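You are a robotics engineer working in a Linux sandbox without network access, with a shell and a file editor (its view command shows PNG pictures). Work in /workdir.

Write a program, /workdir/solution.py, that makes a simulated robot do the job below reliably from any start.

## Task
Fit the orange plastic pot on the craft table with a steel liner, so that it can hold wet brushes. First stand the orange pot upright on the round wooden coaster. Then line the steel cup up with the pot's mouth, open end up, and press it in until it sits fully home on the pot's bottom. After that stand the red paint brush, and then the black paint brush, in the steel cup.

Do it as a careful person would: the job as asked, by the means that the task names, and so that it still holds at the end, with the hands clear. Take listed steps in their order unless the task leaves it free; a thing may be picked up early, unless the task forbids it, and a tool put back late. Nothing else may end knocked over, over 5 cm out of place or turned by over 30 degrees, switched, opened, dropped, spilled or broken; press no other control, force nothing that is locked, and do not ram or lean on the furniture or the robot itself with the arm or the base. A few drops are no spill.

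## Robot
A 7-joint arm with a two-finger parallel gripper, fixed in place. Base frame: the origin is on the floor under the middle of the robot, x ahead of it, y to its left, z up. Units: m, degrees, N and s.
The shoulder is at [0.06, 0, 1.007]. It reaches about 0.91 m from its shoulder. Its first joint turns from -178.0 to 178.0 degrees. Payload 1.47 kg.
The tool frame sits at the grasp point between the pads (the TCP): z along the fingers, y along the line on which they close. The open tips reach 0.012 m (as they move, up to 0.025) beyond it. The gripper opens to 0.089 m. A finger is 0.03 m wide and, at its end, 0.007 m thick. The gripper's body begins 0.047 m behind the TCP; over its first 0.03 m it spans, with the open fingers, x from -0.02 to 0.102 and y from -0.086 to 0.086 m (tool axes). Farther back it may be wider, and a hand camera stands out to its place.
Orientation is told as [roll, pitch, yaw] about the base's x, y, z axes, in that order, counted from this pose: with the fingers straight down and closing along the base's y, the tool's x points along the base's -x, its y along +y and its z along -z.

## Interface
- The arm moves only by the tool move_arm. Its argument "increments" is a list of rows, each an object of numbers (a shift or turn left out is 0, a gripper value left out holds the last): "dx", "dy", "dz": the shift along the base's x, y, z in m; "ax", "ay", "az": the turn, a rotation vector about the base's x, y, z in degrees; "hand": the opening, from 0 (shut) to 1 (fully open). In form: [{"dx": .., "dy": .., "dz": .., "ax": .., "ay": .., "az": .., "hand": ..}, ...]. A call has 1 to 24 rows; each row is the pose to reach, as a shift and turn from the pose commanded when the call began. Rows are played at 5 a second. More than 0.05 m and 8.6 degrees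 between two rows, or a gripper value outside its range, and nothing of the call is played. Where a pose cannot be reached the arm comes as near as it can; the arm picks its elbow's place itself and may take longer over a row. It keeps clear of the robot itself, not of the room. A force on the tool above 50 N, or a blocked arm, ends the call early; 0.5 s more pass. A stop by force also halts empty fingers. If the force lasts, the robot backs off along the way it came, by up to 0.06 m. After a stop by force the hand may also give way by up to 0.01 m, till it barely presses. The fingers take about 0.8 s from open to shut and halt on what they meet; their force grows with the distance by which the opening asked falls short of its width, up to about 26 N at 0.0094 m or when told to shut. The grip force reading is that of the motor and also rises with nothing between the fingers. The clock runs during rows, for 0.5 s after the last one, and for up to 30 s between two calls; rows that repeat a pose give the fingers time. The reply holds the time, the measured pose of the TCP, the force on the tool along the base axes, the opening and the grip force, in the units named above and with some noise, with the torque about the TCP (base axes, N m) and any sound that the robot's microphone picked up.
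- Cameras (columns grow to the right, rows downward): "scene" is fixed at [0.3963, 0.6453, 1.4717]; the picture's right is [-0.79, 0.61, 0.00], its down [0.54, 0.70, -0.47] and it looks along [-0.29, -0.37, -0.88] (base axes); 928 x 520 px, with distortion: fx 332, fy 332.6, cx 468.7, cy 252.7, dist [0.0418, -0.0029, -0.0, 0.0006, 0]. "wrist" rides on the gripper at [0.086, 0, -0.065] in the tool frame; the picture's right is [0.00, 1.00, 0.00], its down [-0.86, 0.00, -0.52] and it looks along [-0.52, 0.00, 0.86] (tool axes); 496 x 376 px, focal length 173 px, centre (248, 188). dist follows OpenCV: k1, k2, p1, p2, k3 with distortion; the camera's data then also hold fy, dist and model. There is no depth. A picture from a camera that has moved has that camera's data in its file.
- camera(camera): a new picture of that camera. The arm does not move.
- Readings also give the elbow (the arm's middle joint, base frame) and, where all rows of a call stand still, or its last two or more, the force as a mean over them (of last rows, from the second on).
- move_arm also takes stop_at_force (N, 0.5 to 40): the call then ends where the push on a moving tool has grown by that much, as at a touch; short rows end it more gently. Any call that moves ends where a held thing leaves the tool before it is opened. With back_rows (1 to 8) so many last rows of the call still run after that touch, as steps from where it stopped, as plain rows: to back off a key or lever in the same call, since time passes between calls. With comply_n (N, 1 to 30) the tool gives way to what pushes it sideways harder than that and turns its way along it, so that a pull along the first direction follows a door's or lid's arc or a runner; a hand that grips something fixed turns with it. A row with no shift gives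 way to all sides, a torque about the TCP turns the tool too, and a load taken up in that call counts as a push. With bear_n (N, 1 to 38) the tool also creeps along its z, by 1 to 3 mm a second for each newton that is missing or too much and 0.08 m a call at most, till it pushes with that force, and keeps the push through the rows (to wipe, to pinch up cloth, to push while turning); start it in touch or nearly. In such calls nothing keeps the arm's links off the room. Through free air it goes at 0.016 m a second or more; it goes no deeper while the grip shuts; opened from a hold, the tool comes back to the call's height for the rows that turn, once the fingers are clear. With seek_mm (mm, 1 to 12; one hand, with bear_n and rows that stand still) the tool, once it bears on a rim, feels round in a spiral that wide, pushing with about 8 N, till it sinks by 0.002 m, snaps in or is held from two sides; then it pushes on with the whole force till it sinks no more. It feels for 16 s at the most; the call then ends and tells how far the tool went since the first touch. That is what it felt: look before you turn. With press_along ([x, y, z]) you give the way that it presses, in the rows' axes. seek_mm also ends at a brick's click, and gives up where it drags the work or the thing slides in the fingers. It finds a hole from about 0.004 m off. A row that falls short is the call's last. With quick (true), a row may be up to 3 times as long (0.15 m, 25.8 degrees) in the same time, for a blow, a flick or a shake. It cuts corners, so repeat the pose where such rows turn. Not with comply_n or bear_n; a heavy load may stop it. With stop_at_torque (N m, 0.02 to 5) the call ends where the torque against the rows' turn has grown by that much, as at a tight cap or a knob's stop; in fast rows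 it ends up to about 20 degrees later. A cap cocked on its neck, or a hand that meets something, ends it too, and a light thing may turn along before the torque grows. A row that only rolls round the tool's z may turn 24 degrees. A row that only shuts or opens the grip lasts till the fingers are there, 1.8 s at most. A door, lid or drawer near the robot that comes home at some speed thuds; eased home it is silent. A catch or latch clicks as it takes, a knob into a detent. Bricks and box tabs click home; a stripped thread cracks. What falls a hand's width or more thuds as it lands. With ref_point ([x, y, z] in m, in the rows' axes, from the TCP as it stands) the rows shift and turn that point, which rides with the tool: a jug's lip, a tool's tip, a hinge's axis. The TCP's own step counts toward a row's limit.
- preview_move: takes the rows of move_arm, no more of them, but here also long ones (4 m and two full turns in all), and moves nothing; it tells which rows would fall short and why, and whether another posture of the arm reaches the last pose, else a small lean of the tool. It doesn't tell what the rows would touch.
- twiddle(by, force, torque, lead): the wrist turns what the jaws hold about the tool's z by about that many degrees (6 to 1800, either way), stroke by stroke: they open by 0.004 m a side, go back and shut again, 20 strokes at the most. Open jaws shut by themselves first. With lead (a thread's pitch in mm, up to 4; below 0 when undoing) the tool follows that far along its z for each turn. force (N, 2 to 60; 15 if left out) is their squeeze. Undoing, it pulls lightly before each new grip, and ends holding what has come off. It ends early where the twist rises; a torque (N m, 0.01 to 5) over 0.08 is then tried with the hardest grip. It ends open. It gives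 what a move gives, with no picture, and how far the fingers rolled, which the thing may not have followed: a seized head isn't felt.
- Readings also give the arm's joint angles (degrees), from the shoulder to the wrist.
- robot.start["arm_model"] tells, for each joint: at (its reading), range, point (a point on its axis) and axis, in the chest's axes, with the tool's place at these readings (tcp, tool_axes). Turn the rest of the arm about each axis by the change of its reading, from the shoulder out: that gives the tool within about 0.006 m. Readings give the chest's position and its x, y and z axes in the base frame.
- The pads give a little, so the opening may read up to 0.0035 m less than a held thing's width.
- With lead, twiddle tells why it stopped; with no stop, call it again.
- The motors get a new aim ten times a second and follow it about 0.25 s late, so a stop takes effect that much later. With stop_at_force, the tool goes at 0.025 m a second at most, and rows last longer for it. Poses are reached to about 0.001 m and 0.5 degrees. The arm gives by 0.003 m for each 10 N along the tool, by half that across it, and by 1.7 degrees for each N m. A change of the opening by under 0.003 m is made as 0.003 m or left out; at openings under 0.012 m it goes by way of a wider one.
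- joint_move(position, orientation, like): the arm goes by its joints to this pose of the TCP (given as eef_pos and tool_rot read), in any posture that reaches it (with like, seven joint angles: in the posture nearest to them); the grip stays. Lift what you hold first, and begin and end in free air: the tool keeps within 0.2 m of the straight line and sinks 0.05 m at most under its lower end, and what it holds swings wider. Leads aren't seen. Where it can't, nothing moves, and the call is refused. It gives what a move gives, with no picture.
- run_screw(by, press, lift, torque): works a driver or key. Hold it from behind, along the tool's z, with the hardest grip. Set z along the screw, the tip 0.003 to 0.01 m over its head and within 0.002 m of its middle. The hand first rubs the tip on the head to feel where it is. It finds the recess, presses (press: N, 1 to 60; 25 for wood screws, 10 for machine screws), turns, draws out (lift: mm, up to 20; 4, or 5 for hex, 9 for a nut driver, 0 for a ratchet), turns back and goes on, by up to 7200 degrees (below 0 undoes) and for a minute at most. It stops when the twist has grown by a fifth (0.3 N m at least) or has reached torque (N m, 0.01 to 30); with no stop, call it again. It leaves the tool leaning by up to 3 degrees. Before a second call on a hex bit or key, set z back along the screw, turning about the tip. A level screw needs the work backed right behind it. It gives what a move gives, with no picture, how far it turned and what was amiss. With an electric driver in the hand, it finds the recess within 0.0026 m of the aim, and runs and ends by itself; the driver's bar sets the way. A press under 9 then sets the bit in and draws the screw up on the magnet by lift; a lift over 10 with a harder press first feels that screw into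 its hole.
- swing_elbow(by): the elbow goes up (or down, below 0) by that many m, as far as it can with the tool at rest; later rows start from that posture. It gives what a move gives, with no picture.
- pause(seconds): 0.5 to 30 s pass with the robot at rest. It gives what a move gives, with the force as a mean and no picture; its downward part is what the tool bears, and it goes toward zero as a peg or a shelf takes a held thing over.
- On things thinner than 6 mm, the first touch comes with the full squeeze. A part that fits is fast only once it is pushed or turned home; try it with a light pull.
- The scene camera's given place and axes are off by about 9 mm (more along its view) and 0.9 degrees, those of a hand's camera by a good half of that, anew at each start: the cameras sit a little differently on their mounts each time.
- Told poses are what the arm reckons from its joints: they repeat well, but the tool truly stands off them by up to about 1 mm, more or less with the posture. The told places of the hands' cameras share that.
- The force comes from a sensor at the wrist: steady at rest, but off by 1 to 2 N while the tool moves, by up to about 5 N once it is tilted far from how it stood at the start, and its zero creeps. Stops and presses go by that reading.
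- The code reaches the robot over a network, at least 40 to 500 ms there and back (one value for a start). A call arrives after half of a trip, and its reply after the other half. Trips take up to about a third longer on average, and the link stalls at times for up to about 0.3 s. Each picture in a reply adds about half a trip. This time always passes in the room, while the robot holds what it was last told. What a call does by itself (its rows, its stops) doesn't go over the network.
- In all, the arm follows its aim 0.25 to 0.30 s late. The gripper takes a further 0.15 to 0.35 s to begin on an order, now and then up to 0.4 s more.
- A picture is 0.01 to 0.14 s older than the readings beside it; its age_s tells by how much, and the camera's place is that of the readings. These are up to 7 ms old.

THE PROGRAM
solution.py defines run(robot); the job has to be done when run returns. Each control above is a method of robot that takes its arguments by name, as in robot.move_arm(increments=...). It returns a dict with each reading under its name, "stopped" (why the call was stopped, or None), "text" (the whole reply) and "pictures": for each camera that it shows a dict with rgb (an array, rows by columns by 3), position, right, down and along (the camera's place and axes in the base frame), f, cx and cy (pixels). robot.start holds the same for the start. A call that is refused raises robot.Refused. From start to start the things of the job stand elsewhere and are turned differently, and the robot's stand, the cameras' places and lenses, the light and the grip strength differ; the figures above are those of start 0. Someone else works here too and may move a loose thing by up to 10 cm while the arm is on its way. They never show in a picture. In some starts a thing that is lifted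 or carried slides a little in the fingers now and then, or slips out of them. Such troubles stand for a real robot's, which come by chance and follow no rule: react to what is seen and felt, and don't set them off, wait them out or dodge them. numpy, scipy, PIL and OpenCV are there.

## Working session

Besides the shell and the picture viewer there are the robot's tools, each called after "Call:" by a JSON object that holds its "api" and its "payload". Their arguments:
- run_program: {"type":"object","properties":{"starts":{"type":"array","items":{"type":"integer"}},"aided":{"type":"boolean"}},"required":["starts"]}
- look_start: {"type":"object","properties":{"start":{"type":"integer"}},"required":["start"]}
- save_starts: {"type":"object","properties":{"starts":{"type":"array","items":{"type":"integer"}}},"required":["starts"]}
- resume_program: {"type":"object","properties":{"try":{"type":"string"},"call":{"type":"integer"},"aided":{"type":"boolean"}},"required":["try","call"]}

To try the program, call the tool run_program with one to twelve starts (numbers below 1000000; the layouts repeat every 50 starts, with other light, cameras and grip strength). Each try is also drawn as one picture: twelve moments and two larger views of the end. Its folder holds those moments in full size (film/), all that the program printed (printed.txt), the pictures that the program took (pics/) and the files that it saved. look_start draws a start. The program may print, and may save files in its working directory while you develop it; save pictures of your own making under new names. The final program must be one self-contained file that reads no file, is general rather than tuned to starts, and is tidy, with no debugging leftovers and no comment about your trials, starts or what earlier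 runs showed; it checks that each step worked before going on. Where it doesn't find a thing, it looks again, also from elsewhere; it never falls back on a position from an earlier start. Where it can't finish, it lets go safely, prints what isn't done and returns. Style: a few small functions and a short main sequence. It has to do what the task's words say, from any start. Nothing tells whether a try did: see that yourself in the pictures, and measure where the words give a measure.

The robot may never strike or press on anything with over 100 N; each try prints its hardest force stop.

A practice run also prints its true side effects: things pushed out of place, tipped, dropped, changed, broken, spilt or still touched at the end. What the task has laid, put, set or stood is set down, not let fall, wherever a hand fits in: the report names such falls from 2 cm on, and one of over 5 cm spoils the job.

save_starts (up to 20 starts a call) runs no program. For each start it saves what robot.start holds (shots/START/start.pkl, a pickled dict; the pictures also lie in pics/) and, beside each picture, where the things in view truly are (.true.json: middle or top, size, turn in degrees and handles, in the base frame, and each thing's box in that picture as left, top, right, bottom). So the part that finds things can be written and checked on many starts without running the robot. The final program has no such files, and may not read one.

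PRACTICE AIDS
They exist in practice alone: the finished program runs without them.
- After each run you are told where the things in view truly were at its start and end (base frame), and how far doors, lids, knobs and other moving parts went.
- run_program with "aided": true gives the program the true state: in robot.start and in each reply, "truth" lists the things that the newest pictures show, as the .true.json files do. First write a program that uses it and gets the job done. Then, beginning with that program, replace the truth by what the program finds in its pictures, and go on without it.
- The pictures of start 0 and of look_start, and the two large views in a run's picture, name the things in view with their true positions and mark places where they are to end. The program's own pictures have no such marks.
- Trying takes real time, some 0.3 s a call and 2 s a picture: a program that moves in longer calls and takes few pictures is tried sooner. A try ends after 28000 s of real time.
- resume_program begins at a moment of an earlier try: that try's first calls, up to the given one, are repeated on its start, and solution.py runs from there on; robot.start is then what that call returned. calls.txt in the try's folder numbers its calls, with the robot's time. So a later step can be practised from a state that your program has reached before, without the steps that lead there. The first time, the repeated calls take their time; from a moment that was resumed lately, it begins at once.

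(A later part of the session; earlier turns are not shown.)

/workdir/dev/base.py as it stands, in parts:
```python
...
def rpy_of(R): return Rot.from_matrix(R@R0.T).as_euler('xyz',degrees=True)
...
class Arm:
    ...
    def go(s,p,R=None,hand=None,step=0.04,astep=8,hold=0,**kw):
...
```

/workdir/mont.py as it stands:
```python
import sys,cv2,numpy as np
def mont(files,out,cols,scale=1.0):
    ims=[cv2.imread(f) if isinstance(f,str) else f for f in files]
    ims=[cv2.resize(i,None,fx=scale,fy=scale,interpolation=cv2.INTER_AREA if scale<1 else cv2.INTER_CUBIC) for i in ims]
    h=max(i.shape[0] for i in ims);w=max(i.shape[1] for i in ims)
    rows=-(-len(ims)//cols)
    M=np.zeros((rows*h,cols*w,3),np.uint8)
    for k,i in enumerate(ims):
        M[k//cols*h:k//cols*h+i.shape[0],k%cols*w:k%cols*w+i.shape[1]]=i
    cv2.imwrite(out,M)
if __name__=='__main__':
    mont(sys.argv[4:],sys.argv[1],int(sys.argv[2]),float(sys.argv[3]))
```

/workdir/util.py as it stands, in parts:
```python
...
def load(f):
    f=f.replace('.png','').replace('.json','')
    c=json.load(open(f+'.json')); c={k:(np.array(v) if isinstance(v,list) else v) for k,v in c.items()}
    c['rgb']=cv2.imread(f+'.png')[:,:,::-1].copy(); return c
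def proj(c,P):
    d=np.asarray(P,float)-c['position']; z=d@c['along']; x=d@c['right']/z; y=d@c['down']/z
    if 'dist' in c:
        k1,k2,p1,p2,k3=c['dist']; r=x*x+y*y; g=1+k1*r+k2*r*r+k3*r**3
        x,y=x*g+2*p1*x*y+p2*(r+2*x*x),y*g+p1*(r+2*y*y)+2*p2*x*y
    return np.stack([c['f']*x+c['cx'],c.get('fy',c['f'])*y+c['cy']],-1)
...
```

```bash
cd /workdir; R=$(ls -d runs/* | tail -1); cat $R/printed.txt | cut -c1-900; python3 mont.py m1.png 3 1.2 $(ls $R/pics/*wrist.png | tail -3)
```

```text
{'stopped': None, 'text': 'would fall short: row 7 (row 7: the arm is stretched; short by 0.011 m and 0.0 degrees; no clear posture reaches the last pose from here; it does with the tool turned by [11.0, -11.0, 0.0] degrees about the base axes)', 'would fall short': 'row 7 (row 7: the arm is stretched; short by 0.011 m and 0.0 degrees; no clear posture reaches the last pose from here; it does with the tool turned by [11.0, -11.0, 0.0] degrees about the base axes)', 'truth': [{'name': 'pencil cup', 'centre': [0.252, 0.509, 0.788], 'size': [0.08, 0.078, 0.095], 'yaw': 24.0, 'tilt': 0, 'foot_top_z': [0.74, 0.835]}, {'name': 'wooden coaster', 'centre': [0.429, 0.573, 0.746], 'size': [0.11, 0.11, 0.012], 'yaw': -49.0, 'tilt': 0, 'foot_top_z': [0.74, 0.752]}, {'name': 'steel cup', 'centre': [0.62, 0.204, 0.778], 'size': [0.07, 0.068, 0.075], 'yaw': 79.0, 'tilt': 0, 'foot_top_z': [0.74, 0.815]}
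{'stopped': None, 'text': 'would fall short: row 5 (row 5: joint 7 at its end (1 is at the shoulder); short by 0.001 m and 48.0 degrees; another posture of the arm reaches the last pose)', 'would fall short': 'row 5 (row 5: joint 7 at its end (1 is at the shoulder); short by 0.001 m and 48.0 degrees; another posture of the arm reaches the last pose)', 'truth': [{'name': 'pencil cup', 'centre': [0.252, 0.509, 0.788], 'size': [0.08, 0.078, 0.095], 'yaw': 24.0, 'tilt': 0, 'foot_top_z': [0.74, 0.835]}, {'name': 'wooden coaster', 'centre': [0.429, 0.573, 0.746], 'size': [0.11, 0.11, 0.012], 'yaw': -49.0, 'tilt': 0, 'foot_top_z': [0.74, 0.752]}, {'name': 'steel cup', 'centre': [0.62, 0.204, 0.778], 'size': [0.07, 0.068, 0.075], 'yaw': 79.0, 'tilt': 0, 'foot_top_z': [0.74, 0.815]}, {'name': 'paint brush', 'centre': [0.485, 0.32, 0.745], 'size': [0.2, 0.013, 0.011], 'yaw': -51.0, 'tilt': 0, 'foo
{'stopped': None, 'text': 'every row is in reach', 'every row is in reach': '', 'truth': [{'name': 'pencil cup', 'centre': [0.252, 0.509, 0.788], 'size': [0.08, 0.078, 0.095], 'yaw': 24.0, 'tilt': 0, 'foot_top_z': [0.74, 0.835]}, {'name': 'wooden coaster', 'centre': [0.429, 0.573, 0.746], 'size': [0.11, 0.11, 0.012], 'yaw': -49.0, 'tilt': 0, 'foot_top_z': [0.74, 0.752]}, {'name': 'steel cup', 'centre': [0.62, 0.204, 0.778], 'size': [0.07, 0.068, 0.075], 'yaw': 79.0, 'tilt': 0, 'foot_top_z': [0.74, 0.815]}, {'name': 'paint brush', 'centre': [0.485, 0.32, 0.745], 'size': [0.2, 0.013, 0.011], 'yaw': -51.0, 'tilt': 0, 'foot_top_z': [0.74, 0.751]}, {'name': 'paint brush', 'centre': [0.124, 0.611, 0.745], 'size': [0.2, 0.013, 0.011], 'yaw': -17.0, 'tilt': 0, 'foot_top_z': [0.74, 0.751]}, {'name': 'award card', 'centre': [0.587, 0.672, 0.742], 'size': [0.148, 0.105, 0.001], 'yaw': -41.0, 'tilt'
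0.68 0.6802 0.9001 [-0.2, -0.1, -134.9] [25.6, 54.1, 39.4, 55.7, -31.3, 79.3, 12.7] 0.6199 None
0.69 0.6899 0.8995 [0.3, 0.3, -135.4] [27.9, 56.5, 38.3, 50.7, -31.9, 80.7, 12.4] 0.6297 None
0.695 0.695 0.8998 [-0.2, 0.0, -134.9] [29.5, 58.6, 38.0, 46.1, -31.8, 82.8, 10.9] 0.6346 None
0.7 0.7001 0.9005 [-0.2, 0.1, -134.9] [31.4, 60.9, 37.3, 41.2, -32.0, 84.6, 10.0] 0.6394 None
0.705 0.7047 0.9002 [0.1, -0.3, -135.0] [34.8, 64.8, 36.1, 32.5, -32.3, 88.5, 8.3] 0.6443 None
0.71 0.7092 0.8992 [-0.2, 0.1, -134.9] [37.6, 68.3, 35.0, 24.9, -32.1, 90.8, 6.5] 0.6492 None
dict_keys(['stopped', 'text', 'clock', 'eef_pos', 'tool_rot', 'force', 'ft_torque', 'finger_gap', 'grip_force', 'joint angles', 'elbow', "joints allow a turn about the tool's z of", 'chest position', 'chest axes', 'truth', 'pictures'])
paint brush n=0.48 l=0.39 r=0.61 [0.2, 0.013, 0.011]
paint brush n=0.53 l=-0.07 r=0.53 [0.2, 0.013, 0.011]
pencil cup n=0.50 l=0.22 r=0.54 [0.08, 0.078, 0.095]
steel cup n=0.54 l=-0.25 r=0.60 [0.07, 0.068, 0.075]
wooden coaster n=0.67 l=0.14 r=0.68 [0.11, 0.11, 0.012]
```

View /workdir/m1.png

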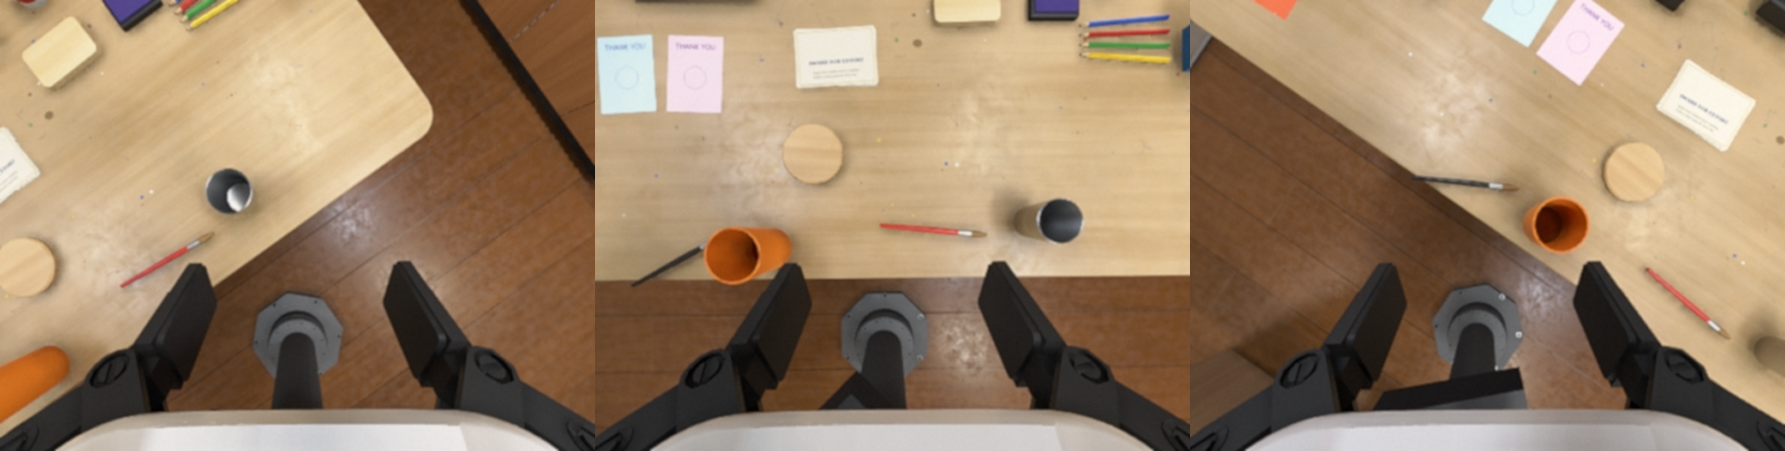

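```bash
cd /workdir; mkdir -p src; cat > src/a_head.py <<'E'
"""Stand the orange pot on the coaster, line it with the steel cup, and stand both brushes in it."""
from dataclasses import dataclass
from itertools import product

import cv2
import numpy as np
from scipy.optimize import least_squares
from scipy.spatial.distance import cdist
from scipy.spatial.transform import Rotation

# ---------------------------------------------------------------- dimensions (m, degrees, N)

UP = np.array([0.0, 0.0, 1.0])
TABLE = 0.74
SHOULDER = np.array([0.06, 0.0, 1.007])
ARM_SPAN = 0.640                          # shoulder to wrist, a little short of straight
WRIST_BACK, WRIST_SIDE = 0.2467, 0.076    # the wrist's place, from the TCP
LENS = np.array([0.086, 0.0, -0.065])     # the hand camera, in the tool frame
FULL_GAP = 0.089

RADIUS = {"pot": 0.040, "cup": 0.035, "coaster": 0.055}
BASE_RADIUS = {"pot": 0.0365, "cup": 0.028, "coaster": 0.055}
HEIGHT = {"pot": 0.095, "cup": 0.075, "coaster": 0.012}
POT_FLOOR, POT_MOUTH = 0.004, 0.0375      # thickness of the bottom, inner radius of the rim
BRUSH_LENGTH, HANDLE_LENGTH, BRUSH_RADIUS = 0.200, 0.145, 0.0053


class Trouble(Exception):
    """A step went wrong; the message says how."""


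@dataclass
class Round:
    """The pot, the cup or the coaster, upright, told by the middle of its top."""
    kind: str
    top: np.ndarray

    @property
    def foot(self):
        return self.top - HEIGHT[self.kind] * UP

    def spheres(self):
        levels = np.linspace(0, 1, 2 if self.kind == "coaster" else 5)
        radii = np.interp(levels, [0, 1], [BASE_RADIUS[self.kind], RADIUS[self.kind]]) - 0.002
        return np.vstack([spheres(ring(self.foot + k * (self.top - self.foot), r, 20), 0.002)
                          for k, r in zip(levels, radii)])


@dataclass
class Brush:
    """A brush, told by the end of its handle and the direction from there to its bristles."""
    kind: str
    end: np.ndarray
    axis: np.ndarray

    def at(self, along):
        return self.end + np.multiply.outer(along, self.axis)

    def spheres(self):
        return spheres(self.at(np.linspace(0.004, BRUSH_LENGTH, 25)), BRUSH_RADIUS)


E
cat > src/b_geom.py <<'E'
# ---------------------------------------------------------------- geometry

def unit(v):
    return v / np.linalg.norm(v, axis=-1, keepdims=True)


def turn(axis, degrees):
    return Rotation.from_rotvec(np.radians(degrees) * np.asarray(axis, float)).as_matrix()


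def toward(degrees):
    """Level unit vectors with these compass angles."""
    a = np.radians(degrees)
    return np.stack([np.cos(a), np.sin(a), np.zeros_like(a)], -1)


def compass(v):
    return np.degrees(np.arctan2(v[1], v[0]))


def bearing(p):
    return compass(p - SHOULDER)


def apart(p, q):
    """The level distance between two places."""
    return np.linalg.norm((p - q)[..., :2], axis=-1)


def ring(centre, radius, count):
    return centre + radius * toward(np.arange(count) * 360 / count)


def spheres(points, radius):
    return np.column_stack([points, np.full(len(points), radius)])


def hand_axes(heading, tilt, spin=0.0):
    """Tool axes with the fingers tilted from straight down toward heading, the camera on that side."""
    return turn(UP, heading) @ turn([0, 1, 0], -tilt) @ turn(UP, spin) @ np.diag([1.0, -1.0, -1.0])


def wrist_angles(p, axes):
    """The hand's tilt (two parts) and spin as the arm feels them, from where it points to p."""
    local = turn(UP, -bearing(p)) @ axes
    pivot = np.cross(-UP, local[:, 2])
    tilt = pivot / (np.linalg.norm(pivot) + 1e-12) * np.degrees(np.arccos(np.clip(-local[2, 2], -1, 1)))
    return np.array([tilt[0], tilt[1], compass(turn(tilt, -1) @ local[:, 0])])


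def stretch(p, axes):
    """How far from the shoulder the wrist has to be for this pose."""
    hub = p - WRIST_BACK * axes[:, 2] - SHOULDER
    along = hub @ axes[:, 2]
    return np.hypot(along, np.linalg.norm(hub - along * axes[:, 2]) - WRIST_SIDE)


def in_reach(p, axes):
    return stretch(p, axes) <= ARM_SPAN


def drawn_in(p, axes):
    """The place nearest to p, on the way to the shoulder's post, that is in reach."""
    inward = -toward(bearing(p))
    for _ in range(100):
        if in_reach(p, axes):
            break
        p = p + 0.003 * inward
    return p


def tip_reach(gap):
    """How far beyond the TCP the fingertips are: they swing forward as they shut."""
    return np.sqrt(0.055 ** 2 - (gap / 2 - 0.009) ** 2) - 0.030


def finger_spheres(gap):
    tip = tip_reach(gap)
    return np.array([[x, side * (gap / 2 + 0.005), tip - back, 0.007]
                     for x, side, back in product((-0.009, 0.009), (-1, 1), (0.007, 0.02, 0.033))])


def body_spheres(gap):
    knuckles = [[0, side * (gap / 2 + 0.018), tip_reach(gap) - 0.055, 0.02] for side in (-1, 1)]
    palm = [[0, -0.03, -0.085, 0.036], [0, 0.03, -0.085, 0.036], [0, -0.015, -0.13, 0.045],
            [0, 0.015, -0.13, 0.045], [-0.045, 0, -0.135, 0.035]]
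    camera = [[0.088, 0, -0.07, 0.026], [0.07, 0, -0.11, 0.02], [0.05, 0, -0.15, 0.02]]
    return np.array(knuckles + palm + camera + [[0, 0, -WRIST_BACK, WRIST_SIDE + 0.05]])


def to_base(shape, p, axes):
    return np.column_stack([shape[:, :3] @ axes.T + p, shape[:, 3]])


def to_tool(shape, p, axes):
    return np.column_stack([(shape[:, :3] - p) @ axes, shape[:, 3]])


def room_between(shape, things):
    """The least gap between a set of spheres and these things."""
    gaps = [(cdist(shape[:, :3], other[:, :3]) - shape[:, 3:] - other[:, 3]).min()
            for other in (thing.spheres() for thing in things)]
    return min(gaps, default=1.0)


def hand_room(poses, gap, things):
    """The least gap of the hand to these things, and of its body to flat things on the table."""
    body = np.vstack([to_base(body_spheres(gap), *pose) for pose in poses])
    fingers = np.vstack([to_base(finger_spheres(gap), *pose) for pose in poses])
    return min(room_between(np.vstack([body, fingers]), things),
               (body[:, 2] - body[:, 3]).min() - TABLE - 0.012)


def straight(start, goal, step, turn_step=7.0):
    """Poses along the straight way from start to goal."""
    shift = goal[0] - start[0]
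    rotvec = Rotation.from_matrix(goal[1] @ start[1].T).as_rotvec(degrees=True)
    count = int(np.ceil(max(np.linalg.norm(shift) / step, np.linalg.norm(rotvec) / turn_step, 1)))
    return [(start[0] + k * shift, turn(rotvec, k) @ start[1]) for k in np.arange(1, count + 1) / count]


def arch(start, goal, level, step):
    """Poses that rise to a level, cross over without winding the wrist up, and come down on goal."""
    a, b = (np.array([p[0], p[1], level]) for p, _ in (start, goal))
    first, last = wrist_angles(*start), wrist_angles(*goal)
    count = int(max(apart(a, b) / step, (np.linalg.norm(last - first) + abs(bearing(a) - bearing(b))) / 7)) + 1
    span = np.array([[bearing(p), apart(p, SHOULDER)] for p in (a, b)])
    poses = straight(start, (a, start[1]), step)
    for k in np.arange(1, count + 1) / count:
        angles, (side, radius) = first + k * (last - first), span[0] + k * (span[1] - span[0])
        p = a + k * (b - a)
        if apart(p, SHOULDER) < min(span[:, 1].min(), 0.5):
            p = SHOULDER + radius * toward(side) + (level - SHOULDER[2]) * UP
        tilted = turn([angles[0], angles[1], 0], 1) @ hand_axes(0, 0, angles[2])
        poses.append((p, turn(UP, bearing(p)) @ tilted))
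    poses += straight((b, goal[1]), goal, step)
    return [(drawn_in(p, axes), axes) for p, axes in poses[:-1]] + [goal]


E
cat > t1.py <<'E'
exec(open('src/a_head.py').read()+open('src/b_geom.py').read())
import pickle; from util import *; from mont import mont
ims=[]
for i,box in [(2,(520,0,860,260)),(1,(420,0,760,260)),(3,(420,0,760,260)),(16,(560,0,900,260)),(13,(588,60,928,320)),(4,(500,0,840,260))]:
    s=pickle.load(open(f'shots/{i}/start.pkl','rb')); c=s['pictures']['scene']; im=cv2.resize(c['rgb'][:,:,::-1],None,fx=2,fy=2)
    p=np.array(s['eef_pos']); R=np.diag([-1.,1,-1])
    for q in to_base(np.vstack([body_spheres(.089)[:-1],finger_spheres(.089)]),p,R):
        uv=proj(c,q[:3])*2; cv2.circle(im,tuple(uv.astype(int)),int(2*c['f']*q[3]/((q[:3]-c['position'])@c['along'])),(0,255,0))
    ims.append(im[2*box[1]:2*box[3],2*box[0]:2*box[2]])
mont(ims,'m1.png',3,0.8)
E
python3 t1.py
```

```text
(no output)
```

View /workdir/m1.png

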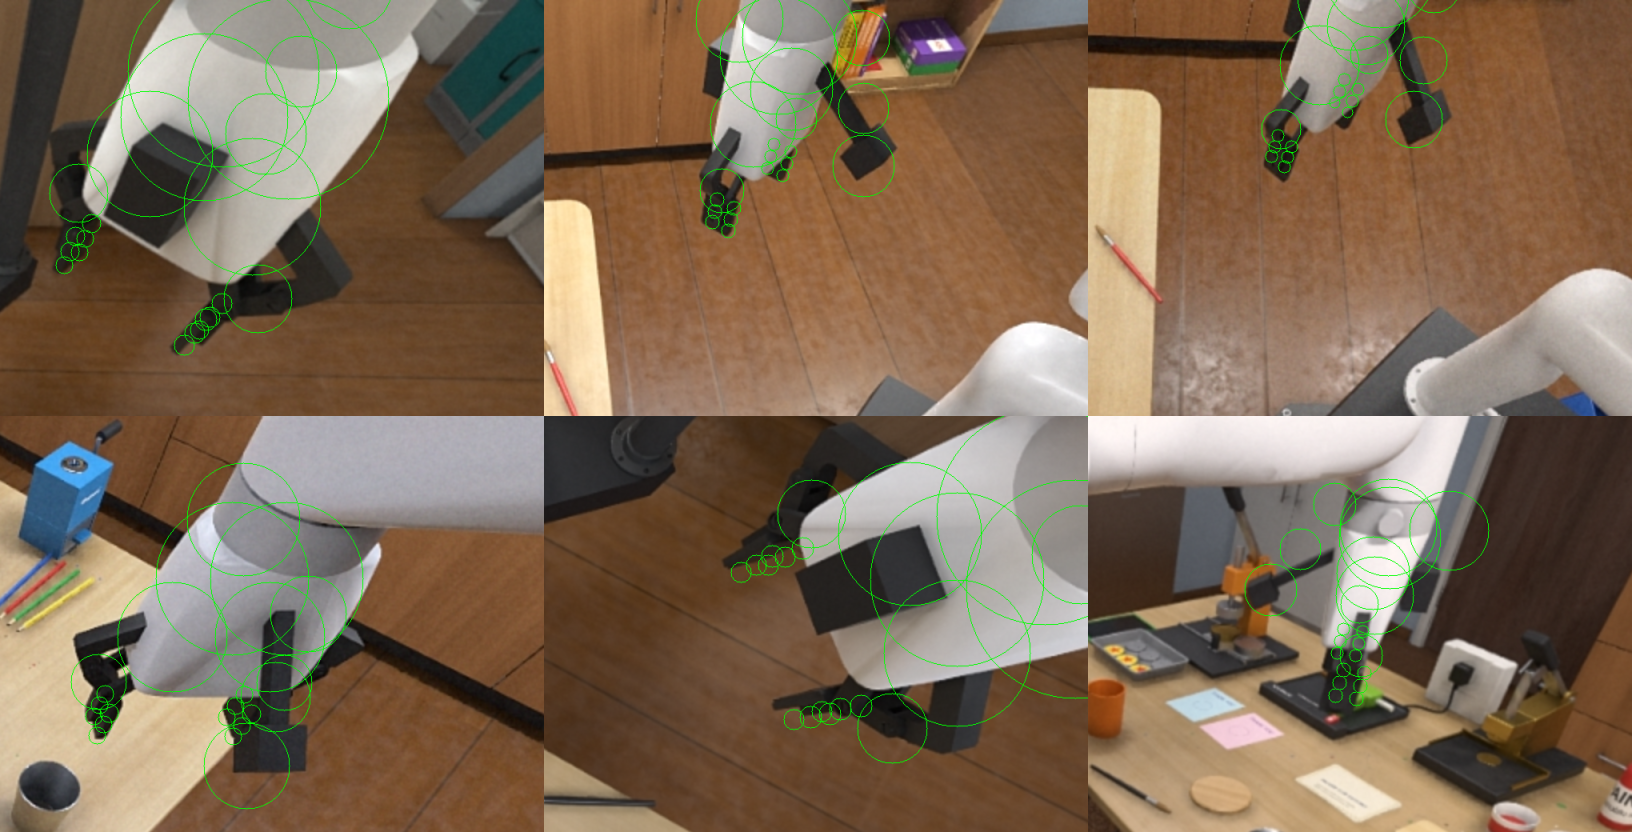

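```bash
cd /workdir; python3 - <<'E'
s=open('src/b_geom.py').read()
a=s.index('    knuckles = [[0'); b=s.index('    return np.array(knuckles')
s=s[:a]+'''    knuckles = [[0, side * (gap / 2 + out), back, 0.019] for side in (-1, 1)
                for out, back in ((0.016, tip_reach(gap) - 0.055), (0.026, -0.062))]
    palm = [[0, -0.03, -0.08, 0.034], [0, 0.03, -0.08, 0.034], [0, -0.015, -0.125, 0.045],
            [0, 0.015, -0.125, 0.045], [-0.04, 0, -0.105, 0.03]]
    camera = [[0.088, 0, -0.07, 0.026], [0.06, 0, -0.097, 0.017]]
'''+s[b:]
open('src/b_geom.py','w').write(s)
E
cat > dev/e3.py <<'E'
def view(top,height,spin=0,back=0.0):
    for tilt in range(25,61,5):
        R=hand_axes(bearing(top),tilt,spin); p=top+height*UP-back*toward(bearing(top))-R@LENS
        if in_reach(p,R): break
    return drawn_in(p,R),R
def run(robot):
    a=Arm(robot); data=[]
    tr=robot.start['truth']
    def snap(tag):
        r=robot.camera(camera='wrist'); data.append(dict(tag=tag,pic=r['pictures']['wrist'],truth=r['truth'],p=a.p,R=a.R,gap=a.last['finger_gap']))
    az0=np.mean([bearing(np.array(t['centre'])) for t in tr[:5]])
    for k,az in enumerate([10,45,80] if az0>30 else [-25,10,45]):
        p=SHOULDER+toward(az)*0.52+0.03*UP; R=hand_axes(az,31)
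        if k==0: a.last=robot.joint_move(position=list(p),orientation=list(rpy_of(R)),like=[az,0,0,80,0,50,0])
        else: a.go(p,R)
        snap('survey')
    for t in tr[:5]:
        top=np.array(t['centre'][:2]+[t['foot_top_z'][1]])
        if t['name']=='pencil cup':
            for sp in (-70,70):
                a.go(*view(top,0.20,sp)); snap('spin')
        if t['name'] in('pencil cup','steel cup'):
            p,R=view(top,0.2); a.go(p,R)
            for tilt in range(0,61,5):
                R=hand_axes(bearing(top),tilt); p=top-0.05*R[:,2]
                if in_reach(p,R): break
            a.go(p,R); snap('hover'); a.go(*view(top,0.24))
        else:
            a.go(*view(top,0.28,0,0.03)); snap('close')
    pickle.dump(data,open('data.pkl','wb'))
E
cat src/a_head.py src/b_geom.py dev/base.py dev/e3.py > solution.py
```

```text
(no output)
```

Call:
{"api": "run_program", "payload": {"starts": [0,1,2,3,8,9,11,12,15,22,24,27], "aided": true}}

```text
start 0: the program ran to its end; ended at 44 s after 24 calls; force stops 0; side effects: none; picture: runs/008_start0/film.png
truly, at the start (base frame, m): pencil cup middle [0.194, 0.812, 0.788], turned -16.0 degrees; wooden coaster middle [0.571, 0.356, 0.746], turned -137.0 degrees; steel cup middle [0.564, 0.503, 0.778], turned -50.0 degrees; paint brush middle [0.393, 0.332, 0.745], turned 120.0 degrees; paint brush middle [0.138, 0.651, 0.745], turned -55.0 degrees
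truly, at the end (base frame, m): pencil cup middle [0.194, 0.812, 0.788], turned -16.0 degrees; wooden coaster middle [0.571, 0.356, 0.746], turned -137.0 degrees; steel cup middle [0.564, 0.503, 0.778], turned -50.0 degrees; paint brush middle [0.393, 0.332, 0.745], turned 120.0 degrees; paint brush middle [0.138, 0.651, 0.745], turned -55.0 degrees; greeting card middle [0.382, 0.834, 0.74], turned -47.0 degrees; greeting card middle [0.293, 0.923, 0.74], turned -42.0 degrees
truly, parts that move: badge press upper die slides from 0 (shut) to 24 (open) mm: -0 at the start, -0 to -0 on the way, -0 at the end; badge die carriage slides from 0 (shut) to 90 (open) mm: 90 at the start, 90 to 90 on the way, 90 at the end; glue gun stand switch turns from -12 (shut) to 12 (open) degrees: -12 at the start, -12 to -12 on the way, -12 at the end; glue gun trigger slides from 0 (shut) to 12 (open) mm: -0 at the start, -0 to -0 on the way, -0 at the end

start 1: the program ran to its end; ended at 36 s after 24 calls; force stops 0; side effects: none; picture: runs/008_start1/film.png
truly, at the start (base frame, m): pencil cup middle [0.349, 0.668, 0.788], turned 76.0 degrees; wooden coaster middle [0.528, 0.537, 0.746], turned 97.0 degrees; steel cup middle [0.628, 0.41, 0.778], turned 105.0 degrees; paint brush middle [0.564, 0.225, 0.745], turned -28.0 degrees; paint brush middle [0.284, 0.515, 0.745], turned -19.0 degrees
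truly, at the end (base frame, m): pencil cup middle [0.349, 0.668, 0.788], turned 76.0 degrees; wooden coaster middle [0.528, 0.537, 0.746], turned 97.0 degrees; steel cup middle [0.628, 0.41, 0.778], turned 105.0 degrees; paint brush middle [0.564, 0.225, 0.745], turned -28.0 degrees; paint brush middle [0.284, 0.515, 0.745], turned -19.0 degrees
truly, parts that move: glue gun stand switch turns from -12 (shut) to 12 (open) degrees: -12 at the start, -12 to -12 on the way, -12 at the end; glue gun trigger slides from 0 (shut) to 12 (open) mm: -0 at the start, -0 to -0 on the way, -0 at the end; seal press ram slides from 0 (shut) to 60 (open) mm: 0 at the start, 0 to 0 on the way, 0 at the end

start 2: the program ran to its end; ended at 33 s after 24 calls; force stops 0; side effects: none; picture: runs/008_start2/film.png
truly, at the start (base frame, m): pencil cup middle [0.276, 0.732, 0.788], turned 113.0 degrees; wooden coaster middle [0.477, 0.485, 0.746], turned -38.0 degrees; steel cup middle [0.58, 0.373, 0.778], turned -111.0 degrees; paint brush middle [0.325, 0.469, 0.745], turned 124.0 degrees; paint brush middle [0.17, 0.669, 0.745], turned -67.0 degrees
truly, at the end (base frame, m): pencil cup middle [0.276, 0.732, 0.788], turned 113.0 degrees; wooden coaster middle [0.477, 0.485, 0.746], turned -38.0 degrees; steel cup middle [0.58, 0.373, 0.778], turned -111.0 degrees; paint brush middle [0.325, 0.469, 0.745], turned 124.0 degrees; paint brush middle [0.17, 0.669, 0.745], turned -67.0 degrees; greeting card middle [0.346, 0.87, 0.74], turned -47.0 degrees; greeting card middle [0.258, 0.958, 0.74], turned -42.0 degrees
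truly, parts that move: glue gun stand switch turns from -12 (shut) to 12 (open) degrees: -12 at the start, -12 to -12 on the way, -12 at the end; glue gun trigger slides from 0 (shut) to 12 (open) mm: -0 at the start, -0 to -0 on the way, -0 at the end

start 3: the program ran to its end; ended at 38 s after 24 calls; force stops 0; side effects: none; picture: runs/008_start3/film.png
truly, at the start (base frame, m): pencil cup middle [0.185, 0.782, 0.788], turned -72.0 degrees; wooden coaster middle [0.521, 0.598, 0.746], turned 13.0 degrees; steel cup middle [0.733, 0.402, 0.778], turned 121.0 degrees; paint brush middle [0.606, 0.216, 0.745], turned -6.0 degrees; paint brush middle [0.422, 0.692, 0.745], turned 65.0 degrees
truly, at the end (base frame, m): pencil cup middle [0.185, 0.782, 0.788], turned -72.0 degrees; wooden coaster middle [0.521, 0.598, 0.746], turned 13.0 degrees; steel cup middle [0.733, 0.402, 0.778], turned 121.0 degrees; paint brush middle [0.606, 0.216, 0.745], turned -6.0 degrees; paint brush middle [0.422, 0.692, 0.745], turned 65.0 degrees; award card middle [0.622, 0.707, 0.742], turned -41.0 degrees; greeting card middle [0.417, 0.87, 0.74], turned -47.0 degrees; award card middle [0.622, 0.707, 0.741], turned -43.0 degrees; award card middle [0.622, 0.707, 0.74], turned -45.0 degrees; glue gun stand switch middle [0.585, 0.918, 0.771], turned to -12.0 degrees (shut -12.0, open 12.0); greeting card middle [0.329, 0.958, 0.74], turned -42.0 degrees
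truly, parts that move: glue gun stand switch turns from -12 (shut) to 12 (open) degrees: -12 at the start, -12 to -12 on the way, -12 at the end

start 8: the program ran to its end; ended at 47 s after 24 calls; force stops 0; side effects: none; picture: runs/008_start8/film.png
truly, at the start (base frame, m): pencil cup middle [0.329, 0.647, 0.788], turned -75.0 degrees; wooden coaster middle [0.512, 0.622, 0.746], turned 20.0 degrees; steel cup middle [0.494, 0.333, 0.778], turned -44.0 degrees; paint brush middle [0.679, 0.404, 0.745], turned -170.0 degrees; paint brush middle [0.139, 0.743, 0.745], turned 43.0 degrees
truly, at the end (base frame, m): pencil cup middle [0.329, 0.647, 0.788], turned -75.0 degrees; wooden coaster middle [0.512, 0.622, 0.746], turned 20.0 degrees; steel cup middle [0.494, 0.333, 0.778], turned -44.0 degrees; paint brush middle [0.679, 0.404, 0.745], turned -170.0 degrees; paint brush middle [0.139, 0.743, 0.745], turned 43.0 degrees; greeting card middle [0.417, 0.87, 0.74], turned -47.0 degrees; greeting card middle [0.329, 0.958, 0.74], turned -42.0 degrees
truly, parts that move: glue gun stand switch turns from -12 (shut) to 12 (open) degrees: -12 at the start, -12 to -12 on the way, -12 at the end

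start 9: the program ran to its end; ended at 38 s after 24 calls; force stops 0; side effects: none; picture: runs/008_start9/film.png
truly, at the start (base frame, m): pencil cup middle [0.317, 0.692, 0.788], turned -129.0 degrees; wooden coaster middle [0.477, 0.635, 0.746], turned -22.0 degrees; steel cup middle [0.788, 0.323, 0.778], turned -8.0 degrees; paint brush middle [0.631, 0.437, 0.745], turned 70.0 degrees; paint brush middle [0.116, 0.748, 0.745], turned -115.0 degrees
truly, at the end (base frame, m): pencil cup middle [0.317, 0.692, 0.788], turned -129.0 degrees; wooden coaster middle [0.477, 0.635, 0.746], turned -22.0 degrees; steel cup middle [0.788, 0.323, 0.778], turned -8.0 degrees; paint brush middle [0.631, 0.437, 0.745], turned 70.0 degrees; paint brush middle [0.116, 0.748, 0.745], turned -115.0 degrees; greeting card middle [0.329, 0.958, 0.74], turned -42.0 degrees; greeting card middle [0.417, 0.87, 0.74], turned -47.0 degrees; badge front middle [0.158, 1.062, 0.747], turned -45.0 degrees
truly, parts that move: glue gun stand switch turns from -12 (shut) to 12 (open) degrees: -12 at the start, -12 to -12 on the way, -12 at the end; shavings drawer slides from 0 (shut) to 60 (open) mm: 0 at the start, 0 to 0 on the way, 0 at the end; sharpener crank turns from 0 (shut) to 360 (open) degrees: -0 at the start, -0 to -0 on the way, -0 at the end

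start 11: the program ran to its end; ended at 38 s after 24 calls; force stops 0; side effects: none; picture: runs/008_start11/film.png
truly, at the start (base frame, m): pencil cup middle [0.385, 0.713, 0.788], turned 67.0 degrees; wooden coaster middle [0.518, 0.454, 0.746], turned -117.0 degrees; steel cup middle [0.722, 0.37, 0.778], turned 35.0 degrees; paint brush middle [0.604, 0.279, 0.745], turned 149.0 degrees; paint brush middle [0.308, 0.554, 0.745], turned -124.0 degrees
truly, at the end (base frame, m): pencil cup middle [0.385, 0.713, 0.788], turned 67.0 degrees; wooden coaster middle [0.518, 0.454, 0.746], turned -117.0 degrees; steel cup middle [0.722, 0.37, 0.778], turned 35.0 degrees; paint brush middle [0.604, 0.279, 0.745], turned 149.0 degrees; paint brush middle [0.308, 0.554, 0.745], turned -124.0 degrees; greeting card middle [0.453, 0.834, 0.74], turned -47.0 degrees
truly, parts that move: glue gun stand switch turns from -12 (shut) to 12 (open) degrees: -12 at the start, -12 to -12 on the way, -12 at the end; glue gun trigger slides from 0 (shut) to 12 (open) mm: -0 at the start, -0 to -0 on the way, -0 at the end

start 12: the program ran to its end; ended at 39 s after 24 calls; force stops 0; side effects: none; picture: runs/008_start12/film.png
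truly, at the start (base frame, m): pencil cup middle [0.271, 0.815, 0.788], turned -99.0 degrees; wooden coaster middle [0.549, 0.436, 0.746], turned 144.0 degrees; steel cup middle [0.576, 0.235, 0.778], turned 55.0 degrees; paint brush middle [0.434, 0.38, 0.745], turned 136.0 degrees; paint brush middle [0.21, 0.617, 0.745], turned 160.0 degrees
truly, at the end (base frame, m): pencil cup middle [0.271, 0.815, 0.788], turned -99.0 degrees; wooden coaster middle [0.549, 0.436, 0.746], turned 144.0 degrees; steel cup middle [0.576, 0.235, 0.778], turned 55.0 degrees; paint brush middle [0.434, 0.38, 0.745], turned 136.0 degrees; paint brush middle [0.21, 0.617, 0.745], turned 160.0 degrees; greeting card middle [0.417, 0.87, 0.74], turned -47.0 degrees
truly, parts that move: glue gun stand switch turns from -12 (shut) to 12 (open) degrees: -12 at the start, -12 to -12 on the way, -12 at the end; badge die carriage slides from 0 (shut) to 90 (open) mm: 90 at the start, 90 to 90 on the way, 90 at the end; badge press lever turns from 0 (shut) to 47 (open) degrees: -0 at the start, -0 to -0 on the way, -0 at the end; badge press ram slides from 0 (shut) to 50 (open) mm: 0 at the start, 0 to 0 on the way, 0 at the end; glue gun trigger slides from 0 (shut) to 12 (open) mm: -0 at the start, -0 to -0 on the way, -0 at the end

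start 15: the program ran to its end; ended at 42 s after 24 calls; force stops 0; side effects: none; picture: runs/008_start15/film.png
truly, at the start (base frame, m): pencil cup middle [0.321, 0.709, 0.788], turned -144.0 degrees; wooden coaster middle [0.455, 0.565, 0.746], turned -57.0 degrees; steel cup middle [0.708, 0.387, 0.778], turned -32.0 degrees; paint brush middle [0.562, 0.282, 0.745], turned -46.0 degrees; paint brush middle [0.15, 0.699, 0.745], turned 45.0 degrees
truly, at the end (base frame, m): pencil cup middle [0.321, 0.709, 0.788], turned -144.0 degrees; wooden coaster middle [0.455, 0.565, 0.746], turned -57.0 degrees; steel cup middle [0.708, 0.387, 0.778], turned -32.0 degrees; paint brush middle [0.562, 0.282, 0.745], turned -46.0 degrees; paint brush middle [0.15, 0.699, 0.745], turned 45.0 degrees; greeting card middle [0.382, 0.905, 0.74], turned -47.0 degrees
truly, parts that move: glue gun stand switch turns from -12 (shut) to 12 (open) degrees: -12 at the start, -12 to -12 on the way, -12 at the end; shavings drawer slides from 0 (shut) to 60 (open) mm: 0 at the start, 0 to 0 on the way, 0 at the end

start 22: the program ran to its end; ended at 40 s after 24 calls; force stops 0; side effects: none; picture: runs/008_start22/film.png
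truly, at the start (base frame, m): pencil cup middle [-0.01, 0.755, 0.788], turned 1.0 degrees; wooden coaster middle [0.363, 0.585, 0.746], turned 166.0 degrees; steel cup middle [0.551, 0.401, 0.778], turned 47.0 degrees; paint brush middle [0.398, 0.326, 0.745], turned -105.0 degrees; paint brush middle [0.245, 0.609, 0.745], turned -132.0 degrees
truly, at the end (base frame, m): pencil cup middle [-0.01, 0.755, 0.788], turned 1.0 degrees; wooden coaster middle [0.363, 0.585, 0.746], turned 166.0 degrees; steel cup middle [0.551, 0.401, 0.778], turned 47.0 degrees; paint brush middle [0.398, 0.326, 0.745], turned -105.0 degrees; paint brush middle [0.245, 0.609, 0.745], turned -132.0 degrees; greeting card middle [0.311, 0.834, 0.74], turned -47.0 degrees; award card middle [0.516, 0.672, 0.742], turned -41.0 degrees; award card middle [0.516, 0.672, 0.741], turned -43.0 degrees; award card middle [0.516, 0.672, 0.74], turned -45.0 degrees; greeting card middle [0.223, 0.923, 0.74], turned -42.0 degrees
truly, parts that move: glue gun stand switch turns from -12 (shut) to 12 (open) degrees: -12 at the start, -12 to -12 on the way, -12 at the end

start 24: the program ran to its end; ended at 34 s after 24 calls; force stops 0; side effects: none; picture: runs/008_start24/film.png
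truly, at the start (base frame, m): pencil cup middle [0.125, 0.685, 0.788], turned 128.0 degrees; wooden coaster middle [0.335, 0.564, 0.746], turned 52.0 degrees; steel cup middle [0.593, 0.433, 0.778], turned -145.0 degrees; paint brush middle [0.629, 0.272, 0.745], turned -6.0 degrees; paint brush middle [0.205, 0.823, 0.745], turned 144.0 degrees
truly, at the end (base frame, m): pencil cup middle [0.125, 0.685, 0.788], turned 128.0 degrees; wooden coaster middle [0.335, 0.564, 0.746], turned 52.0 degrees; steel cup middle [0.593, 0.433, 0.778], turned -145.0 degrees; paint brush middle [0.629, 0.272, 0.745], turned -6.0 degrees; paint brush middle [0.205, 0.823, 0.745], turned 144.0 degrees; greeting card middle [0.382, 0.905, 0.74], turned -47.0 degrees; greeting card middle [0.293, 0.993, 0.74], turned -42.0 degrees; award card middle [0.587, 0.742, 0.742], turned -41.0 degrees; award card middle [0.587, 0.742, 0.741], turned -43.0 degrees; award card middle [0.587, 0.742, 0.74], turned -45.0 degrees; glue gun stand switch middle [0.55, 0.953, 0.771], turned to -12.0 degrees (shut -12.0, open 12.0)
truly, parts that move: glue gun stand switch turns from -12 (shut) to 12 (open) degrees: -12 at the start, -12 to -12 on the way, -12 at the end

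start 27: the program ran to its end; ended at 36 s after 24 calls; force stops 0; side effects: none; picture: runs/008_start27/film.png
truly, at the start (base frame, m): pencil cup middle [0.582, 0.255, 0.788], turned -149.0 degrees; wooden coaster middle [0.762, 0.03, 0.746], turned 156.0 degrees; steel cup middle [0.557, 0.044, 0.778], turned 91.0 degrees; paint brush middle [0.692, -0.19, 0.745], turned 19.0 degrees; paint brush middle [0.737, 0.477, 0.745], turned -35.0 degrees
truly, at the end (base frame, m): pencil cup middle [0.582, 0.255, 0.788], turned -149.0 degrees; wooden coaster middle [0.762, 0.03, 0.746], turned 156.0 degrees; steel cup middle [0.557, 0.044, 0.778], turned 91.0 degrees; paint brush middle [0.737, 0.477, 0.745], turned -35.0 degrees; greeting card middle [0.91, 0.37, 0.74], turned -92.0 degrees; greeting card middle [0.91, 0.495, 0.74], turned -87.0 degrees; badge front middle [0.863, 0.689, 0.747], turned -90.0 degrees; badge parts tray middle [0.895, 0.75, 0.755], turned -90.0 degrees; glue gun stand switch middle [1.062, 0.285, 0.771], turned to -12.0 degrees (shut -12.0, open 12.0)
truly, parts that move: glue gun stand switch turns from -12 (shut) to 12 (open) degrees: -12 at the start, -12 to -12 on the way, -12 at the end
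```

```bash
cd /workdir; ls runs/008_start0; python3 -c "
import pickle,glob
from mont import mont
ims=[]
for k,d in enumerate(sorted(glob.glob('runs/008_*'))):
    D=pickle.load(open(d+'/data.pkl','rb')); ims.append(D[1+(k%2)]['pic']['rgb'][:270,:,::-1])
mont(ims,'m1.png',4,1)
"
```

```text
calls.txt
data.pkl
film
film.png
pics
printed.txt
solution.py
```

View /workdir/m1.png

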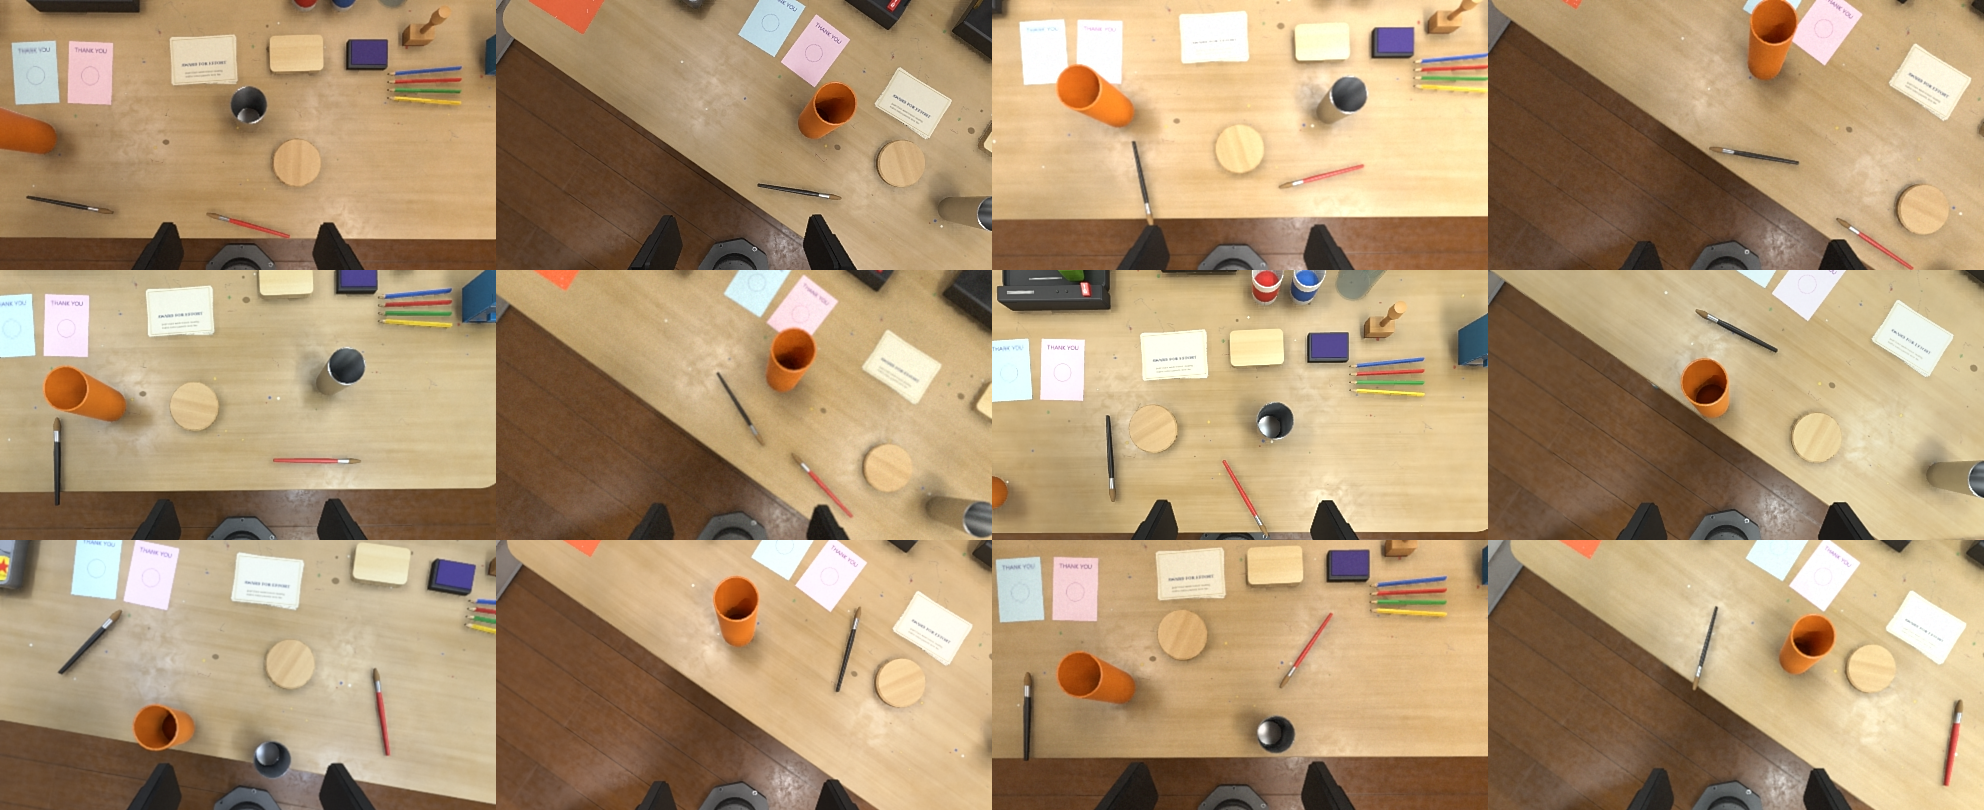

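```bash
cd /workdir; cat > t2.py <<'E'
exec(open('src/a_head.py').read()+open('src/b_geom.py').read())
import pickle,glob; from util import *; from mont import mont
def samp(c,P):
    uv=proj(c,P).astype(np.float32).reshape(1,-1,2)-.5
    return cv2.remap(c['rgb'],uv[...,0],uv[...,1],cv2.INTER_LINEAR)
def hsv(x):
    h=cv2.cvtColor(x.astype(np.float32)/255,cv2.COLOR_RGB2HSV)[0]; h[:,0]=(h[:,0]+180)%360-180
    q=np.percentile(h,[10,50,90],axis=0); return 'H%3d,%3d,%3d S%2d,%2d,%2d V%2d,%2d,%2d'%(*q[:,0],*(q[:,1]*99),*(q[:,2]*99))
ims=[]
for d in sorted(glob.glob('runs/008_*')):
    D=pickle.load(open(d+'/data.pkl','rb')); T=[t for t in D[-1]['truth']]
    st=int(d.split('start')[1]); T=json.load(open(f'shots/{st}/pics/000_scene.true.json'))['things']
    top=[np.array(t['centre'][:2]+[t['foot_top_z'][1]]) for t in T]
    disc=lambda p,r: np.vstack([ring(p,k*r,30) for k in (.3,.5,.7,.85)])
    out=[hsv(samp(D[3]['pic'],disc(top[0],.036))),hsv(samp(D[6]['pic'],disc(top[1],.05))),hsv(samp(D[7]['pic'],disc(top[2],.03)))]
    ax=toward(T[3]['yaw']); out.append(hsv(samp(D[8]['pic'],np.array(T[3]['centre'])+np.outer(np.linspace(-.08,.03,30),ax))))
    out.append(hsv(D[0]['pic']['rgb'][245:255,200:300].reshape(1,-1,3)))
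    print(st,' | '.join(out))
    for k,j in ((8,3),(9,4)):
        ax=toward(T[j]['yaw']); n=np.cross(UP,ax); a,b=np.meshgrid(np.arange(-.12,.12,.0005),np.arange(-.018,.018,.0005))
        P=np.array(T[j]['centre'])+a[...,None]*ax+b[...,None]*n
        im=samp(D[k]['pic'],P.reshape(-1,3)[:32000]) if 0 else None
        uv=proj(D[k]['pic'],P).astype(np.float32)-.5; im=cv2.remap(D[k]['pic']['rgb'],uv[...,0],uv[...,1],cv2.INTER_CUBIC)[:,:,::-1].copy()
        for x in range(40,441,20): cv2.line(im,(x,0),(x,5),(0,0,0))
        ims.append(im)
mont(ims,'m1.png',4)
E
python3 t2.py
```

```text
0 H 10, 18, 22 S81,94,97 V18,34,55 | H 32, 33, 33 S43,46,47 V82,85,88 | H 10, 29, 59 S 4, 8,14 V11,16,26 | H  7,  8,  9 S71,74,75 V64,66,67 | H 22, 24, 29 S 8,49,65 V24,33,44
1 H 10, 18, 23 S82,94,98 V16,27,53 | H 33, 34, 35 S39,41,43 V71,74,76 | H-149,  0,179 S 0, 3, 9 V12,20,38 | H  2,  2,  3 S59,67,68 V82,85,90 | H  0, 24, 27 S 1,46,60 V26,34,46
11 H 13, 18, 23 S87,92,96 V25,39,69 | H 34, 36, 38 S35,38,41 V96,98,99 | H-149,-110,179 S 1, 3, 6 V15,23,45 | H  3,  3,  5 S47,54,64 V96,98,99 | H 19, 24, 26 S 2,47,58 V37,47,60
12 H  0, 14, 25 S 0,91,97 V 0,29,78 | H 33, 34, 35 S38,40,43 V82,85,87 | H-149,-14,179 S 1, 3, 5 V17,25,35 | H  2,  3,  3 S58,68,70 V86,88,90 | H 21, 24, 27 S 7,47,59 V33,41,53
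15 H 14, 19, 24 S87,93,96 V22,30,59 | H 37, 38, 40 S32,34,36 V83,86,87 | H-167,-158,-114 S 5,10,14 V14,20,54 | H  1,  2,  4 S58,65,67 V84,88,93 | H-158, 26, 29 S 8,41,53 V29,38,50
2 H 11, 18, 24 S85,94,98 V21,30,61 | H 35, 36, 37 S40,42,45 V81,83,85 | H-62, 75,179 S 1, 3, 8 V12,20,29 | H 25, 30, 34 S39,46,53 V65,68,69 | H 23, 26, 29 S12,47,61 V30,38,52
22 H 13, 20, 24 S80,92,97 V19,39,68 | H 36, 37, 38 S38,40,42 V79,82,84 | H-167,149,179 S 2, 5, 7 V15,21,29 | H  4,  5,  8 S69,71,73 V64,69,71 | H 25, 28,120 S 2,38,58 V25,38,80
24 H 13, 17, 26 S79,94,97 V21,29,77 | H 39, 41, 43 S31,34,37 V83,85,86 | H-169,-162,121 S 6, 8,10 V17,24,34 | H  2,  3,  3 S58,60,61 V85,86,87 | H-162, 27, 36 S 4,41,54 V35,48,62
27 H 12, 17, 25 S86,94,97 V19,26,58 | H 36, 38, 39 S27,30,32 V81,83,85 | H-151,-147,-141 S13,18,20 V18,26,34 | H  2,  3,  5 S60,63,64 V62,64,68 | H-146, 23, 27 S11,32,50 V27,36,51
3 H 12, 18, 23 S81,93,96 V21,41,69 | H 35, 38, 40 S33,36,40 V98,99,99 | H-149,-120, 23 S 1, 3, 5 V15,25,58 | H  7, 12, 22 S45,58,69 V79,81,83 | H 18, 23, 25 S 7,48,59 V34,41,55
8 H 11, 15, 23 S90,95,98 V20,29,64 | H 33, 33, 34 S44,46,47 V86,88,91 | H 19, 35, 59 S 3, 6,11 V15,23,32 | H 20, 24, 31 S37,45,51 V68,70,71 | H 23, 25, 32 S 9,50,63 V27,36,48
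9 H 14, 18, 25 S84,93,98 V22,35,77 | H 38, 39, 40 S33,35,38 V89,91,93 | H-169,-159,171 S 3, 9,12 V18,24,63 | H  2,  2,  3 S56,59,61 V93,95,96 | H 22, 26, 29 S 4,42,54 V37,48,62
```

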